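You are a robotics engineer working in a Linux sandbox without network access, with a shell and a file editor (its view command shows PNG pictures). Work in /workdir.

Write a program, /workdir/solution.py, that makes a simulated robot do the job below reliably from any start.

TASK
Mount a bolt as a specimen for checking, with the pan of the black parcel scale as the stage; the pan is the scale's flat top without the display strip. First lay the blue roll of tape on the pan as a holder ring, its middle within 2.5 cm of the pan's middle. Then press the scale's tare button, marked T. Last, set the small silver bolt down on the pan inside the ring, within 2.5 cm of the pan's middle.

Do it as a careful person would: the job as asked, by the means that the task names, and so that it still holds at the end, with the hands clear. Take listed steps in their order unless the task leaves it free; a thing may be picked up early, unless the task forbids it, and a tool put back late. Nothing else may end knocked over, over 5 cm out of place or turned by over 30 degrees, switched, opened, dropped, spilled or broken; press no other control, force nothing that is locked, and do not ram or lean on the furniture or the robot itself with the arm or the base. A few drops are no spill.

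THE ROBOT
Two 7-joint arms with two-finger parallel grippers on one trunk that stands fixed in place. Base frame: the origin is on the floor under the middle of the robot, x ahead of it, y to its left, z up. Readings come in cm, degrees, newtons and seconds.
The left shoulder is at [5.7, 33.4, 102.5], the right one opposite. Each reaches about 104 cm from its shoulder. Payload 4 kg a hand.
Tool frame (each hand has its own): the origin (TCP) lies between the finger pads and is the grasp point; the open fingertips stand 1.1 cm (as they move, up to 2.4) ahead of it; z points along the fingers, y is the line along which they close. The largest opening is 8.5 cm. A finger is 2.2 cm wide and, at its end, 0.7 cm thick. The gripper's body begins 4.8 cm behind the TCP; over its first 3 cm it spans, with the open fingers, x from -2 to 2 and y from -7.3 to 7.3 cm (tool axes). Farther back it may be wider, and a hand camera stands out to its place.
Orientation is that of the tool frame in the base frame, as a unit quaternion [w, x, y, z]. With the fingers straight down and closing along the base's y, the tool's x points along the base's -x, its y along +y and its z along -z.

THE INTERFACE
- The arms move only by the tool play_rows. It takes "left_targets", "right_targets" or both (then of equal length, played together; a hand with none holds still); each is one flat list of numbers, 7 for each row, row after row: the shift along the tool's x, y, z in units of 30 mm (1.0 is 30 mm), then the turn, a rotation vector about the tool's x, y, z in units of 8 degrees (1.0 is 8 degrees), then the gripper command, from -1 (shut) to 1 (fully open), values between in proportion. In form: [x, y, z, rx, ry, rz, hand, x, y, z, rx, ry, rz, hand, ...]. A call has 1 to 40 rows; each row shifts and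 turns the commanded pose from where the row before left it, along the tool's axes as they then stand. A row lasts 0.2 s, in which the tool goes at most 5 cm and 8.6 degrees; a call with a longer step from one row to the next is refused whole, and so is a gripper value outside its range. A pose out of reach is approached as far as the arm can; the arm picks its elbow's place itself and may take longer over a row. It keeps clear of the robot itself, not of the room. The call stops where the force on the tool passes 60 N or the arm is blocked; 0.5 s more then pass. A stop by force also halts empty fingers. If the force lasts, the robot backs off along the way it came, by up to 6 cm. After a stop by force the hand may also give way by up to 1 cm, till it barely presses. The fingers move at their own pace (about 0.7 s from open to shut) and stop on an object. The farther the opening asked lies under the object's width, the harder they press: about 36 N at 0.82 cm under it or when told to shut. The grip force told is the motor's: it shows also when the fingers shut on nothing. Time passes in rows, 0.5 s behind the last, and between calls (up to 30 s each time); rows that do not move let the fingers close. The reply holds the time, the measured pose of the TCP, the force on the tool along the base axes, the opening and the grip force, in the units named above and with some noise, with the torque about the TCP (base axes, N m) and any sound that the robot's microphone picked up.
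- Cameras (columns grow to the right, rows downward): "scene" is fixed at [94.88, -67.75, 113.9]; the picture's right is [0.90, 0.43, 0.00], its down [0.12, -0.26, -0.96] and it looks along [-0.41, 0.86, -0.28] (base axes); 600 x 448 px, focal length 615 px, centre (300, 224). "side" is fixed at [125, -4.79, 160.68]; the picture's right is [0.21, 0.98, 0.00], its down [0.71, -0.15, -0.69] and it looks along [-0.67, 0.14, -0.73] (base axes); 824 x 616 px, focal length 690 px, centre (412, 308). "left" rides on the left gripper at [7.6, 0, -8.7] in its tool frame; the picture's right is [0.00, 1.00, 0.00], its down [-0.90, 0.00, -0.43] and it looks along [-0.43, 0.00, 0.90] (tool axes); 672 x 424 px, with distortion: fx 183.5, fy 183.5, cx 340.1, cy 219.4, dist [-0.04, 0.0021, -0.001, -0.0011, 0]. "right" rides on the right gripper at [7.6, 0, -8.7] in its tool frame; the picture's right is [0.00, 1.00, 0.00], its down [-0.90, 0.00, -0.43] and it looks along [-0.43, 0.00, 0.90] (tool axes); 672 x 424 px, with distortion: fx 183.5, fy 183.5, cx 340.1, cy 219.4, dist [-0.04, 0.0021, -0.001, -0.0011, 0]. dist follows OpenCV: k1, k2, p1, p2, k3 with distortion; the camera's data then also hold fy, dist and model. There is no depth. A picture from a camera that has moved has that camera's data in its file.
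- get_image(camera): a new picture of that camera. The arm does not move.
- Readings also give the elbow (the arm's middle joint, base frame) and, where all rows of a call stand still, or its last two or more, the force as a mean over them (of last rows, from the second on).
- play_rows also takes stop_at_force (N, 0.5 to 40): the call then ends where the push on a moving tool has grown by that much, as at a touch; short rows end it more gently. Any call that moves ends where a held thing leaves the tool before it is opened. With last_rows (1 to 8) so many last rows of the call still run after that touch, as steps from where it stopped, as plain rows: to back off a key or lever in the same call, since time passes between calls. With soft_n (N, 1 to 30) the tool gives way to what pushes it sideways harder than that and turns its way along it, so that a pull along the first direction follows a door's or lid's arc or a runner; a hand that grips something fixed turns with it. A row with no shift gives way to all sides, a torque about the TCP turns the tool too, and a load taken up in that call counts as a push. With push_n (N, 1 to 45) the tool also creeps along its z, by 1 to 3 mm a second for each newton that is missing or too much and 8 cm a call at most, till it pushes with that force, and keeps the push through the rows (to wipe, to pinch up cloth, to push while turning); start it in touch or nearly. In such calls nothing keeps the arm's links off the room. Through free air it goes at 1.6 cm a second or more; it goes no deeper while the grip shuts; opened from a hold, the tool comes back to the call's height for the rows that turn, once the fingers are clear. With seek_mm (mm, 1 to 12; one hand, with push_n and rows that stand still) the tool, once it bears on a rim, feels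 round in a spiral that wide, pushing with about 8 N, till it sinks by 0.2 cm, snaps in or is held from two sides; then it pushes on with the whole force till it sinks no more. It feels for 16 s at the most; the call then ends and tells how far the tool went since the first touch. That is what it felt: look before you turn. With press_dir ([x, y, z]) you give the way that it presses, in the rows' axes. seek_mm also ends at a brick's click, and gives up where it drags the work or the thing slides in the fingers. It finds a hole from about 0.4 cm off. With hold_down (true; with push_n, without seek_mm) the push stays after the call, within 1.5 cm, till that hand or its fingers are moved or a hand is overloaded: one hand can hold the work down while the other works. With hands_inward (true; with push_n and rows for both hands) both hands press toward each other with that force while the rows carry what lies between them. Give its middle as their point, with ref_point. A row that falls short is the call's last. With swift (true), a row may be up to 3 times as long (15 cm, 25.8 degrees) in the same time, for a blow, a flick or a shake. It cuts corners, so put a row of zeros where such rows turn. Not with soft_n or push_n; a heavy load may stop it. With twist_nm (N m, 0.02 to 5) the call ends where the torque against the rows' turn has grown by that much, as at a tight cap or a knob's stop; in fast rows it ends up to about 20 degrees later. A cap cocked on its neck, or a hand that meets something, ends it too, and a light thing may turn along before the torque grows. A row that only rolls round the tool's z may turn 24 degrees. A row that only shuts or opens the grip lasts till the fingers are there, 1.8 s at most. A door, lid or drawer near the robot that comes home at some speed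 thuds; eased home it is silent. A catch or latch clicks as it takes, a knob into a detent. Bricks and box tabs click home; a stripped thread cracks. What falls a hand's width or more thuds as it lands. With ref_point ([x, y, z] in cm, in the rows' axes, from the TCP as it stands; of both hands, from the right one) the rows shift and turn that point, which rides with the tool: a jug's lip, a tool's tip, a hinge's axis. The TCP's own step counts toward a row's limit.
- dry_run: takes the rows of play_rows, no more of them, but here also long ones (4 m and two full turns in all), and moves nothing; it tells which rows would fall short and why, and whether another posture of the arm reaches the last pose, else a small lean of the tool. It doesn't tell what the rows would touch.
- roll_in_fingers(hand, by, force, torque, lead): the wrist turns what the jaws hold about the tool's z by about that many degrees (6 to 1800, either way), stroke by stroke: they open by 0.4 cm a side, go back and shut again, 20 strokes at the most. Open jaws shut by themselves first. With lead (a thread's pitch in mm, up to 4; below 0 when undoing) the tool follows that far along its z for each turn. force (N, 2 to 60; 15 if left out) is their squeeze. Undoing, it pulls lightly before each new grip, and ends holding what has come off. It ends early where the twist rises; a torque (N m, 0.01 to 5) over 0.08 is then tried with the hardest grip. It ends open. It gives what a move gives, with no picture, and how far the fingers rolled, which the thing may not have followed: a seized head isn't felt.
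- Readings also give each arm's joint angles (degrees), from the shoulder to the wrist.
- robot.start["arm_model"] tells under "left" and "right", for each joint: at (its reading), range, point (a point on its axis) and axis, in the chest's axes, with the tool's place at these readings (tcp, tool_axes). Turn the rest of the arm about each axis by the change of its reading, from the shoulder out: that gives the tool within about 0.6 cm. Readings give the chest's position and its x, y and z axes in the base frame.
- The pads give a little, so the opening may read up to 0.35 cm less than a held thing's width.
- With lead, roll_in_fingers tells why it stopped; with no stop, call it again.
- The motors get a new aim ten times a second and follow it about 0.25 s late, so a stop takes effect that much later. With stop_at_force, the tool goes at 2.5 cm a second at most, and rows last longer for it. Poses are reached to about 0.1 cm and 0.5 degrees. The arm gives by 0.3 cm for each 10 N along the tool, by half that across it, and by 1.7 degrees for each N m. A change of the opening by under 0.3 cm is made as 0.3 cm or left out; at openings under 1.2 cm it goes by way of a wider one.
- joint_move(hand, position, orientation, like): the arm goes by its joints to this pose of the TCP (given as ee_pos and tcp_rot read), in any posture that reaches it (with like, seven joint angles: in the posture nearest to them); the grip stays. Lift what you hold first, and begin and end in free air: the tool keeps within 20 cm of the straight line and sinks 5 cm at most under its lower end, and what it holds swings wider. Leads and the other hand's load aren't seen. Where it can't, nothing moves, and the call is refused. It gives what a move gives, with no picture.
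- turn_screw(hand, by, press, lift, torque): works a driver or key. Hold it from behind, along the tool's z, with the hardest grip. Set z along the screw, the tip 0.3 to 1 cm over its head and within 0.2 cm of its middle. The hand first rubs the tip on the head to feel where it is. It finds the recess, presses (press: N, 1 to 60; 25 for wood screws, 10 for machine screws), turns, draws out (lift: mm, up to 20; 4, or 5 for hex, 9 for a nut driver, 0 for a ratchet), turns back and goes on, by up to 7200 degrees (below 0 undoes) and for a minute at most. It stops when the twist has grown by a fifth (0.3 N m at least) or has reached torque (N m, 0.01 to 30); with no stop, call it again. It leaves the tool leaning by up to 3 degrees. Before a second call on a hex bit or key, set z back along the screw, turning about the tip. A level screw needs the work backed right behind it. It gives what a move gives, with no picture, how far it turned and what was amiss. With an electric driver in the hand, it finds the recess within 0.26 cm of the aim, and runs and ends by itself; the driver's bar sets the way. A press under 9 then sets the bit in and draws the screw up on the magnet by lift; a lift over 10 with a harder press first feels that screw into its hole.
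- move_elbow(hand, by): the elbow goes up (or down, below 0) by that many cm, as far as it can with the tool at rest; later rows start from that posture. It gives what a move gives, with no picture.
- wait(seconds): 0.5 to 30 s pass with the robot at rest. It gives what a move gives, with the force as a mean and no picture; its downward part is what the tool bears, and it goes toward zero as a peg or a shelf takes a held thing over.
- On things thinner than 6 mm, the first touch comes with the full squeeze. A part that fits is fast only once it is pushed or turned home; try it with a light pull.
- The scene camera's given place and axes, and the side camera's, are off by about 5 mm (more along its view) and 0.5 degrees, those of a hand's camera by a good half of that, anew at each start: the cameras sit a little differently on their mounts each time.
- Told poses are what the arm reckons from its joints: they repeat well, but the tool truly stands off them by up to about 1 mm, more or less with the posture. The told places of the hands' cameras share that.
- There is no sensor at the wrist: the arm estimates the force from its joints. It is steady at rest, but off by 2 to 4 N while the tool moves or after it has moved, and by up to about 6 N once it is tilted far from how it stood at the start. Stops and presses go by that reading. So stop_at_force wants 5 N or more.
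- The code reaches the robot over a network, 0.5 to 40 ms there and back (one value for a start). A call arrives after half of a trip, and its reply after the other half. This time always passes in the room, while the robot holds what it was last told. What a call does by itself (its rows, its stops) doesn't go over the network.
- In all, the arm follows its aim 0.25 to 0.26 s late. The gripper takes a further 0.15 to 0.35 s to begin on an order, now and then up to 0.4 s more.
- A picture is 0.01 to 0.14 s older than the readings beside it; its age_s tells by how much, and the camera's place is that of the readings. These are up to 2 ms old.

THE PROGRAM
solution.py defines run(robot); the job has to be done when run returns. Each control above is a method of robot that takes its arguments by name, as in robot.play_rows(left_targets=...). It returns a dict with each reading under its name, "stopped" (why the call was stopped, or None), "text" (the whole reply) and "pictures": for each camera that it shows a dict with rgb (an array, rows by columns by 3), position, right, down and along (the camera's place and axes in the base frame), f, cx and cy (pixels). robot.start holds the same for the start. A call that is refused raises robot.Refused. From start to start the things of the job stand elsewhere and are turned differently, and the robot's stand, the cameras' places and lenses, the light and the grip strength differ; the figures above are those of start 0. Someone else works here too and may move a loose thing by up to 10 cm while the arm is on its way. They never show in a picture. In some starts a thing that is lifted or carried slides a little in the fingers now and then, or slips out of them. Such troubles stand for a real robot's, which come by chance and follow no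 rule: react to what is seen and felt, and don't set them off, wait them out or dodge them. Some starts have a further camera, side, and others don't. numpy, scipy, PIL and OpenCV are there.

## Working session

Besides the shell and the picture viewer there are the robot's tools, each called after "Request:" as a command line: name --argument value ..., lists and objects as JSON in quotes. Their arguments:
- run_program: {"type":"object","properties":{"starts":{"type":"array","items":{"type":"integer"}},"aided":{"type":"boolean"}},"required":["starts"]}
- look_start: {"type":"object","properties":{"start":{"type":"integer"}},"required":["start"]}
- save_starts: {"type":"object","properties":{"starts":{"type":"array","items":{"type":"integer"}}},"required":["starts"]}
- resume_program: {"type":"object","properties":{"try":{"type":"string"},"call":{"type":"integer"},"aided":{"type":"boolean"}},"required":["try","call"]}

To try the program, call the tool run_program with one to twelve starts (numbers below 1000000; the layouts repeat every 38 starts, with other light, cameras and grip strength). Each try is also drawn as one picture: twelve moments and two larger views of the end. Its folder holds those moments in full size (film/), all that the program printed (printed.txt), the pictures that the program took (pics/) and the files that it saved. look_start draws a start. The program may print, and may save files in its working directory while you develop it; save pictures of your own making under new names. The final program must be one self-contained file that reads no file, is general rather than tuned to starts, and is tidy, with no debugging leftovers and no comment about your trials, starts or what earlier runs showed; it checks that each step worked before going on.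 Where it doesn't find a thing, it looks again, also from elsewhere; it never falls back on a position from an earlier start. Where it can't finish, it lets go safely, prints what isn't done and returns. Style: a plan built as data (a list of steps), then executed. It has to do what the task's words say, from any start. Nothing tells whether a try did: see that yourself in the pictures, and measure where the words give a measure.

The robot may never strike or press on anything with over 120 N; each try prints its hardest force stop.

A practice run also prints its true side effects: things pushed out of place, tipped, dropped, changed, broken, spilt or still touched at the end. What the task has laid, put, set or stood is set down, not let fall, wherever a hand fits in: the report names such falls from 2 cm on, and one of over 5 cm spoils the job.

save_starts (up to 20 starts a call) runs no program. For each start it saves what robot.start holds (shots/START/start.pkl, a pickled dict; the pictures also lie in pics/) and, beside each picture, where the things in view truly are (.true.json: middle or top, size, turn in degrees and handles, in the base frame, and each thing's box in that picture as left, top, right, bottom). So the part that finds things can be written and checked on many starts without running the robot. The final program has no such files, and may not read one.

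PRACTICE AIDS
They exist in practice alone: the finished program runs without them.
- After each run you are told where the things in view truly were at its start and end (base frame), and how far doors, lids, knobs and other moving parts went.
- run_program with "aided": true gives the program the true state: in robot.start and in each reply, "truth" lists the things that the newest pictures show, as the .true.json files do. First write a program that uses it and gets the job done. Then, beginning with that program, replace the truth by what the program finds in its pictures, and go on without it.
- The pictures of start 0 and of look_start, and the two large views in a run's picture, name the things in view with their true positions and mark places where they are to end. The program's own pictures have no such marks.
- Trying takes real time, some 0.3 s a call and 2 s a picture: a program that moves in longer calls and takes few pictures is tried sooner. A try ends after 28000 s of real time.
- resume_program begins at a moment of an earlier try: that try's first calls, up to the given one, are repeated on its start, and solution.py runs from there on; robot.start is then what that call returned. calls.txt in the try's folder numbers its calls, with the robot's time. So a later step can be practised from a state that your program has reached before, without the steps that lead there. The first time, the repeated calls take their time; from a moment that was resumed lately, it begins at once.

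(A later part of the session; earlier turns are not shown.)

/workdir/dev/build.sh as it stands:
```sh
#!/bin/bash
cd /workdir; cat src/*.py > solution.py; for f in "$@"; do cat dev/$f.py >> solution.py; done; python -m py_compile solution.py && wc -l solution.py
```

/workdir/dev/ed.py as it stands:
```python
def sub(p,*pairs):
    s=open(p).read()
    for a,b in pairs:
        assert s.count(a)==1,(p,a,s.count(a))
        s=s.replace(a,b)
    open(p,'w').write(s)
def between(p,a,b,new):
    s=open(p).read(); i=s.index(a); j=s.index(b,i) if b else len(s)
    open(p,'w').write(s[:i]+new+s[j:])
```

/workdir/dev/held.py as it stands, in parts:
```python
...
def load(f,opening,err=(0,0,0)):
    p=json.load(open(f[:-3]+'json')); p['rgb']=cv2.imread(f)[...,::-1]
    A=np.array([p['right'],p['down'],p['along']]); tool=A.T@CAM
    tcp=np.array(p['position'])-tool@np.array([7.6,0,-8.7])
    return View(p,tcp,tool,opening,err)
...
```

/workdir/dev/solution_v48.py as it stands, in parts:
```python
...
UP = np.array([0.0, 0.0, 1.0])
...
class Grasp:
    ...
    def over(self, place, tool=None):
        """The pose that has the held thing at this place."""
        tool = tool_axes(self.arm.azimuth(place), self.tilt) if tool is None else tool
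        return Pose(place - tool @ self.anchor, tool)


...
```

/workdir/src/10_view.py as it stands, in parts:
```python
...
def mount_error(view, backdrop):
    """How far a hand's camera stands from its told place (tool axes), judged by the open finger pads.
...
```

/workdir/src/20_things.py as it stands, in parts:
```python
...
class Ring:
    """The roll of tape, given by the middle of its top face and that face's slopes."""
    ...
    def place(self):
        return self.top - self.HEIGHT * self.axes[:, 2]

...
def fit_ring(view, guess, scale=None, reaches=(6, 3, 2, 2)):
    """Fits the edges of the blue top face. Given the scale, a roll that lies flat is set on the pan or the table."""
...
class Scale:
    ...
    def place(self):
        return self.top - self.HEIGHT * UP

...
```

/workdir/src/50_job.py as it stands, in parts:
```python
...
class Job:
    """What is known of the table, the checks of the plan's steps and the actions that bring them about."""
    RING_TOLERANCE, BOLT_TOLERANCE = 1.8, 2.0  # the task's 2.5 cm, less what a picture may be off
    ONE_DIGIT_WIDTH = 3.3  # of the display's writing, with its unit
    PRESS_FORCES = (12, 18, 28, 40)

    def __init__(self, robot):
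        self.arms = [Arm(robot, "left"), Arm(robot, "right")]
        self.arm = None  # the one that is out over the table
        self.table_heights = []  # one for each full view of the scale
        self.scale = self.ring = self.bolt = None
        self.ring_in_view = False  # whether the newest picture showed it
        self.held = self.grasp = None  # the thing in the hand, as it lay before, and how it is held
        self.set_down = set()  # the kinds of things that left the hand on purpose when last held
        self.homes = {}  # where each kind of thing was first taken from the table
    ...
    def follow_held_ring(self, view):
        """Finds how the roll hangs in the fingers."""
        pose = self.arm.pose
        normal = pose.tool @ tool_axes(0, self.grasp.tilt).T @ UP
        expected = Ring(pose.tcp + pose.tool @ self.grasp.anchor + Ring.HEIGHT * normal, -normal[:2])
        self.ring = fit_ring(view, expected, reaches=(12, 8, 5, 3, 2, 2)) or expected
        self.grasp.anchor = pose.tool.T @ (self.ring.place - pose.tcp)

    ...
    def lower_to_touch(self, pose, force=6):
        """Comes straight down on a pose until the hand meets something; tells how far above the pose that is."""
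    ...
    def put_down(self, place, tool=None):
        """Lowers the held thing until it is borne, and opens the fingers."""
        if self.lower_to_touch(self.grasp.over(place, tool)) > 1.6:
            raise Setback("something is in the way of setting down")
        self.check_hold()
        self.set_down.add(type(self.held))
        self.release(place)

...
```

Request:
run_program --starts '[662607,999331,138,139,140,148,145,271828]'

```text
start 662607: the program ran to its end; ended at 94 s after 59 calls; force stops 0; side effects: none; picture: runs/016_start662607/film.png
truly, at the start (base frame, cm): masking tape middle [70.0, 28.0, 81.2], turned -90.0 degrees; parcel scale pan top [76.8, 8.0, 81.8], turned -90.0 degrees; parcel scale tare button middle [66.4, 2.5, 81.9], slid to -0.0 (shut 0.0, open 0.2); bolt middle [70.0, -9.0, 81.0], turned -90.0 degrees; parcel scale middle [75.0, 8.0, 80.9], turned -90.0 degrees
truly, at the end (base frame, cm): masking tape middle [76.8, 8.1, 83.0], turned -95.0 degrees; parcel scale pan top [76.8, 8.0, 81.8], turned -90.0 degrees; parcel scale tare button middle [66.4, 2.5, 81.9], slid to -0.0 (shut 0.0, open 0.2); bolt middle [76.8, 8.0, 82.8], turned -86.0 degrees; parcel scale middle [75.0, 8.0, 80.9], turned -90.0 degrees
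truly, parts that move: parcel scale tare button slides from 0 (shut) to 2 (open) mm: -0 at the start, -0 to 1.5 on the way, -0 at the end; navy box lid turns from 0 (shut) to 150 (open) degrees: -0 at the start, -0 to -0 on the way, -0 at the end
lay ring: something is in the way of setting down
Done: the ring is 0.2 cm and the bolt 0.4 cm from the middle of the tared pan.

start 999331: the program ran to its end; ended at 71 s after 43 calls; force stops 0; side effects: none; picture: runs/016_start999331/film.png
truly, at the start (base frame, cm): masking tape middle [60.0, 18.0, 81.2], turned -90.0 degrees; parcel scale pan top [66.8, -2.0, 81.8], turned -90.0 degrees; parcel scale tare button middle [56.4, -7.5, 81.9], slid to -0.0 (shut 0.0, open 0.2); bolt middle [60.0, -19.0, 81.0], turned -90.0 degrees; parcel scale middle [65.0, -2.0, 80.9], turned -90.0 degrees; packing slip middle [78.5, -19.5, 80.0], turned -87.0 degrees; ink pad middle [83.0, -33.5, 80.8], turned -90.0 degrees; navy box lid middle [79.9, 33.2, 83.9], turned to -0.0 degrees (shut 0.0, open 150.0); cardboard offcut middle [77.5, 10.0, 80.1], turned -80.0 degrees; navy box middle [80.1, 33.2, 82.0], turned -88.0 degrees; marker pen middle [86.5, -19.5, 80.9], turned -82.0 degrees; cardboard offcut middle [83.6, 9.8, 80.1], turned 15.0 degrees; nut middle [80.0, 45.7, 80.4], turned -133.0 degrees
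truly, at the end (base frame, cm): masking tape middle [67.0, -2.1, 83.0], turned -105.0 degrees; parcel scale pan top [66.8, -2.0, 81.8], turned -90.0 degrees; parcel scale tare button middle [56.4, -7.5, 81.9], slid to -0.0 (shut 0.0, open 0.2); bolt middle [67.1, -2.1, 82.8], turned -87.0 degrees; navy box lid middle [79.9, 33.2, 83.9], turned to -0.0 degrees (shut 0.0, open 150.0); navy box middle [80.1, 33.2, 82.0], turned -88.0 degrees; parcel scale middle [65.0, -2.0, 80.9], turned -90.0 degrees; packing slip middle [78.5, -19.5, 80.0], turned -87.0 degrees; ink pad middle [83.0, -33.5, 80.8], turned -90.0 degrees; cardboard offcut middle [77.5, 10.0, 80.1], turned -80.0 degrees; nut middle [80.0, 45.7, 80.4], turned -133.0 degrees; nut middle [81.0, 45.3, 80.4], turned -52.0 degrees; nut middle [80.9, 46.4, 80.4], turned -109.0 degrees
truly, parts that move: parcel scale tare button slides from 0 (shut) to 2 (open) mm: -0 at the start, -0 to 1.1 on the way, -0 at the end; navy box lid turns from 0 (shut) to 150 (open) degrees: -0 at the start, -0 to -0 on the way, -0 at the end
Done: the ring is 0.2 cm and the bolt 0.3 cm from the middle of the tared pan.

start 138: the program ran to its end; ended at 69 s after 43 calls; force stops 0; side effects: none; picture: runs/016_start138/film.png
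truly, at the start (base frame, cm): masking tape middle [60.0, 13.0, 81.2], turned -90.0 degrees; parcel scale pan top [66.8, -7.0, 81.8], turned -90.0 degrees; parcel scale tare button middle [56.4, -12.5, 81.9], slid to -0.0 (shut 0.0, open 0.2); bolt middle [60.0, -24.0, 81.0], turned -90.0 degrees; parcel scale middle [65.0, -7.0, 80.9], turned -90.0 degrees; packing slip middle [78.5, -24.5, 80.0], turned -87.0 degrees; cardboard offcut middle [77.5, 5.0, 80.1], turned -80.0 degrees; ink pad middle [83.0, -38.5, 80.8], turned -90.0 degrees; marker pen middle [86.5, -24.5, 80.9], turned -82.0 degrees; navy box lid middle [79.9, 28.2, 83.9], turned to -0.0 degrees (shut 0.0, open 150.0)
truly, at the end (base frame, cm): masking tape middle [66.8, -7.0, 83.0], turned -103.0 degrees; parcel scale pan top [66.8, -7.0, 81.8], turned -90.0 degrees; parcel scale tare button middle [56.4, -12.5, 81.9], slid to -0.0 (shut 0.0, open 0.2); bolt middle [66.8, -7.0, 82.8], turned -91.0 degrees; parcel scale middle [65.0, -7.0, 80.9], turned -90.0 degrees; navy box lid middle [79.9, 28.2, 83.9], turned to -0.0 degrees (shut 0.0, open 150.0); packing slip middle [78.5, -24.5, 80.0], turned -87.0 degrees; navy box middle [80.1, 28.2, 82.0], turned -88.0 degrees; nut middle [80.1, 42.0, 80.9], turned 167.0 degrees; ink pad middle [83.0, -38.5, 80.8], turned -90.0 degrees; paint brush middle [82.6, 40.1, 83.2], turned -165.0 degrees; nut middle [80.6, 44.0, 80.4], turned -154.0 degrees; nut middle [82.2, 43.1, 80.7], turned 26.0 degrees
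truly, parts that move: parcel scale tare button slides from 0 (shut) to 2 (open) mm: -0 at the start, -0 to 1.6 on the way, -0 at the end; navy box lid turns from 0 (shut) to 150 (open) degrees: -0 at the start, -0 to -0 on the way, -0 at the end
Done: the ring is 0.2 cm and the bolt 0.3 cm from the middle of the tared pan.

start 139: the program ran to its end; ended at 76 s after 46 calls; force stops 0; side effects: none; picture: runs/016_start139/film.png
truly, at the start (base frame, cm): masking tape middle [60.0, 28.0, 81.2], turned -90.0 degrees; parcel scale pan top [66.8, 8.0, 81.8], turned -90.0 degrees; parcel scale tare button middle [56.4, 2.5, 81.9], slid to -0.0 (shut 0.0, open 0.2); bolt middle [60.0, -9.0, 81.0], turned -90.0 degrees; parcel scale middle [65.0, 8.0, 80.9], turned -90.0 degrees; packing slip middle [78.5, -9.5, 80.0], turned -87.0 degrees; ink pad middle [83.0, -23.5, 80.8], turned -90.0 degrees; cardboard offcut middle [77.5, 20.0, 80.1], turned -80.0 degrees; marker pen middle [86.5, -9.5, 80.9], turned -82.0 degrees; navy box lid middle [79.9, 43.2, 83.9], turned to -0.0 degrees (shut 0.0, open 150.0); navy box middle [80.1, 43.2, 82.0], turned -88.0 degrees; cardboard offcut middle [83.6, 19.8, 80.1], turned 15.0 degrees
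truly, at the end (base frame, cm): masking tape middle [66.8, 8.1, 83.0], turned -107.0 degrees; parcel scale pan top [66.8, 8.0, 81.8], turned -90.0 degrees; parcel scale tare button middle [56.4, 2.5, 81.9], slid to -0.0 (shut 0.0, open 0.2); bolt middle [66.7, 8.0, 82.8], turned -80.0 degrees; parcel scale middle [65.0, 8.0, 80.9], turned -90.0 degrees; cardboard offcut middle [77.5, 20.0, 80.1], turned -80.0 degrees; navy box lid middle [79.9, 43.2, 83.9], turned to -0.0 degrees (shut 0.0, open 150.0); ink pad middle [83.0, -23.5, 80.8], turned -90.0 degrees; navy box middle [80.1, 43.2, 82.0], turned -88.0 degrees; packing slip middle [78.5, -9.5, 80.0], turned -87.0 degrees; cardboard offcut middle [83.6, 19.8, 80.1], turned 15.0 degrees
truly, parts that move: parcel scale tare button slides from 0 (shut) to 2 (open) mm: -0 at the start, -0 to 1 on the way, -0 at the end; navy box lid turns from 0 (shut) to 150 (open) degrees: -0 at the start, -0 to -0 on the way, -0 at the end
Done: the ring is 0.2 cm and the bolt 0.0 cm from the middle of the tared pan.

start 140: the program ran to its end; ended at 71 s after 43 calls; force stops 0; side effects: none; picture: runs/016_start140/film.png
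truly, at the start (base frame, cm): masking tape middle [65.0, 28.0, 81.2], turned -90.0 degrees; parcel scale pan top [71.8, 8.0, 81.8], turned -90.0 degrees; parcel scale tare button middle [61.4, 2.5, 81.9], slid to -0.0 (shut 0.0, open 0.2); bolt middle [65.0, -9.0, 81.0], turned -90.0 degrees; parcel scale middle [70.0, 8.0, 80.9], turned -90.0 degrees
truly, at the end (base frame, cm): masking tape middle [71.8, 8.0, 83.0], turned -105.0 degrees; parcel scale pan top [71.8, 8.0, 81.8], turned -90.0 degrees; parcel scale tare button middle [61.4, 2.5, 81.9], slid to -0.0 (shut 0.0, open 0.2); bolt middle [71.8, 8.0, 82.8], turned -80.0 degrees; parcel scale middle [70.0, 8.0, 80.9], turned -90.0 degrees; cardboard offcut middle [82.5, 20.0, 80.1], turned -80.0 degrees; navy box lid middle [84.9, 43.2, 83.9], turned to -0.0 degrees (shut 0.0, open 150.0)
truly, parts that move: parcel scale tare button slides from 0 (shut) to 2 (open) mm: -0 at the start, -0 to 1 on the way, -0 at the end; navy box lid turns from 0 (shut) to 150 (open) degrees: -0 at the start, -0 to -0 on the way, -0 at the end
Done: the ring is 0.3 cm and the bolt 0.1 cm from the middle of the tared pan.

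start 148: the program ran to its end; ended at 116 s after 85 calls; force stops 0; side effects: none; picture: runs/016_start148/film.png
truly, at the start (base frame, cm): masking tape middle [70.0, 23.0, 81.2], turned -90.0 degrees; parcel scale pan top [76.8, 3.0, 81.8], turned -90.0 degrees; parcel scale tare button middle [66.4, -2.5, 81.9], slid to -0.0 (shut 0.0, open 0.2); bolt middle [70.0, -14.0, 81.0], turned -90.0 degrees; parcel scale middle [75.0, 3.0, 80.9], turned -90.0 degrees; packing slip middle [88.5, -14.5, 80.0], turned -87.0 degrees
truly, at the end (base frame, cm): masking tape middle [76.7, 3.2, 83.0], turned -103.0 degrees; parcel scale pan top [76.8, 3.0, 81.8], turned -90.0 degrees; parcel scale tare button middle [66.4, -2.5, 81.9], slid to -0.0 (shut 0.0, open 0.2); bolt middle [76.7, 3.2, 82.8], turned -82.0 degrees
truly, parts that move: parcel scale tare button slides from 0 (shut) to 2 (open) mm: -0 at the start, -0 to 1.1 on the way, -0 at the end; navy box lid turns from 0 (shut) to 150 (open) degrees: -0 at the start, -0 to -0 on the way, -0 at the end
lay ring: stopped in row 6 (left hand): the held thing left the tool
lay ring: stopped in row 7 (left hand): the held thing left the tool
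press tare: the scale or the ring has been moved
Done: the ring is 0.3 cm and the bolt 0.5 cm from the middle of the tared pan.

start 145: the program ran to its end; ended at 74 s after 43 calls; force stops 0; side effects: none; picture: runs/016_start145/film.png
truly, at the start (base frame, cm): masking tape middle [70.0, 13.0, 81.2], turned -90.0 degrees; parcel scale pan top [76.8, -7.0, 81.8], turned -90.0 degrees; parcel scale tare button middle [66.4, -12.5, 81.9], slid to -0.0 (shut 0.0, open 0.2); bolt middle [70.0, -24.0, 81.0], turned -90.0 degrees; parcel scale middle [75.0, -7.0, 80.9], turned -90.0 degrees; cardboard offcut middle [87.5, 5.0, 80.1], turned -80.0 degrees; navy box lid middle [89.9, 28.2, 83.9], turned to -0.0 degrees (shut 0.0, open 150.0); navy box middle [90.1, 28.2, 82.0], turned -88.0 degrees
truly, at the end (base frame, cm): masking tape middle [76.8, -7.1, 83.0], turned -103.0 degrees; parcel scale pan top [76.8, -7.0, 81.8], turned -90.0 degrees; parcel scale tare button middle [66.4, -12.5, 81.9], slid to -0.0 (shut 0.0, open 0.2); bolt middle [76.8, -7.0, 82.8], turned -91.0 degrees; parcel scale middle [75.0, -7.0, 80.9], turned -90.0 degrees
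truly, parts that move: parcel scale tare button slides from 0 (shut) to 2 (open) mm: -0 at the start, -0 to 1.6 on the way, -0 at the end; navy box lid turns from 0 (shut) to 150 (open) degrees: -0 at the start, -0 to -0 on the way, -0 at the end
Done: the ring is 0.3 cm and the bolt 0.2 cm from the middle of the tared pan.

start 271828: the program ran to its end; ended at 72 s after 43 calls; force stops 0; side effects: none; picture: runs/016_start271828/film.png
truly, at the start (base frame, cm): masking tape middle [65.0, 18.0, 81.2], turned -90.0 degrees; parcel scale pan top [71.8, -2.0, 81.8], turned -90.0 degrees; parcel scale tare button middle [61.4, -7.5, 81.9], slid to -0.0 (shut 0.0, open 0.2); bolt middle [65.0, -19.0, 81.0], turned -90.0 degrees; parcel scale middle [70.0, -2.0, 80.9], turned -90.0 degrees; cardboard offcut middle [82.5, 10.0, 80.1], turned -80.0 degrees; navy box lid middle [84.9, 33.2, 83.9], turned to -0.0 degrees (shut 0.0, open 150.0); navy box middle [85.1, 33.2, 82.0], turned -88.0 degrees; packing slip middle [83.5, -19.5, 80.0], turned -87.0 degrees; cardboard offcut middle [88.6, 9.8, 80.1], turned 15.0 degrees
truly, at the end (base frame, cm): masking tape middle [71.7, -2.0, 83.0], turned -102.0 degrees; parcel scale pan top [71.8, -2.0, 81.8], turned -90.0 degrees; parcel scale tare button middle [61.4, -7.5, 81.9], slid to -0.0 (shut 0.0, open 0.2); bolt middle [71.9, -2.0, 82.8], turned -89.0 degrees; navy box lid middle [84.9, 33.2, 83.9], turned to -0.0 degrees (shut 0.0, open 150.0); parcel scale middle [70.0, -2.0, 80.9], turned -90.0 degrees; navy box middle [85.1, 33.2, 82.0], turned -88.0 degrees; packing slip middle [83.5, -19.5, 80.0], turned -87.0 degrees
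truly, parts that move: parcel scale tare button slides from 0 (shut) to 2 (open) mm: -0 at the start, -0 to 1.2 on the way, -0 at the end; navy box lid turns from 0 (shut) to 150 (open) degrees: -0 at the start, -0 to -0 on the way, -0 at the end
Done: the ring is 0.1 cm and the bolt 0.3 cm from the middle of the tared pan.
```

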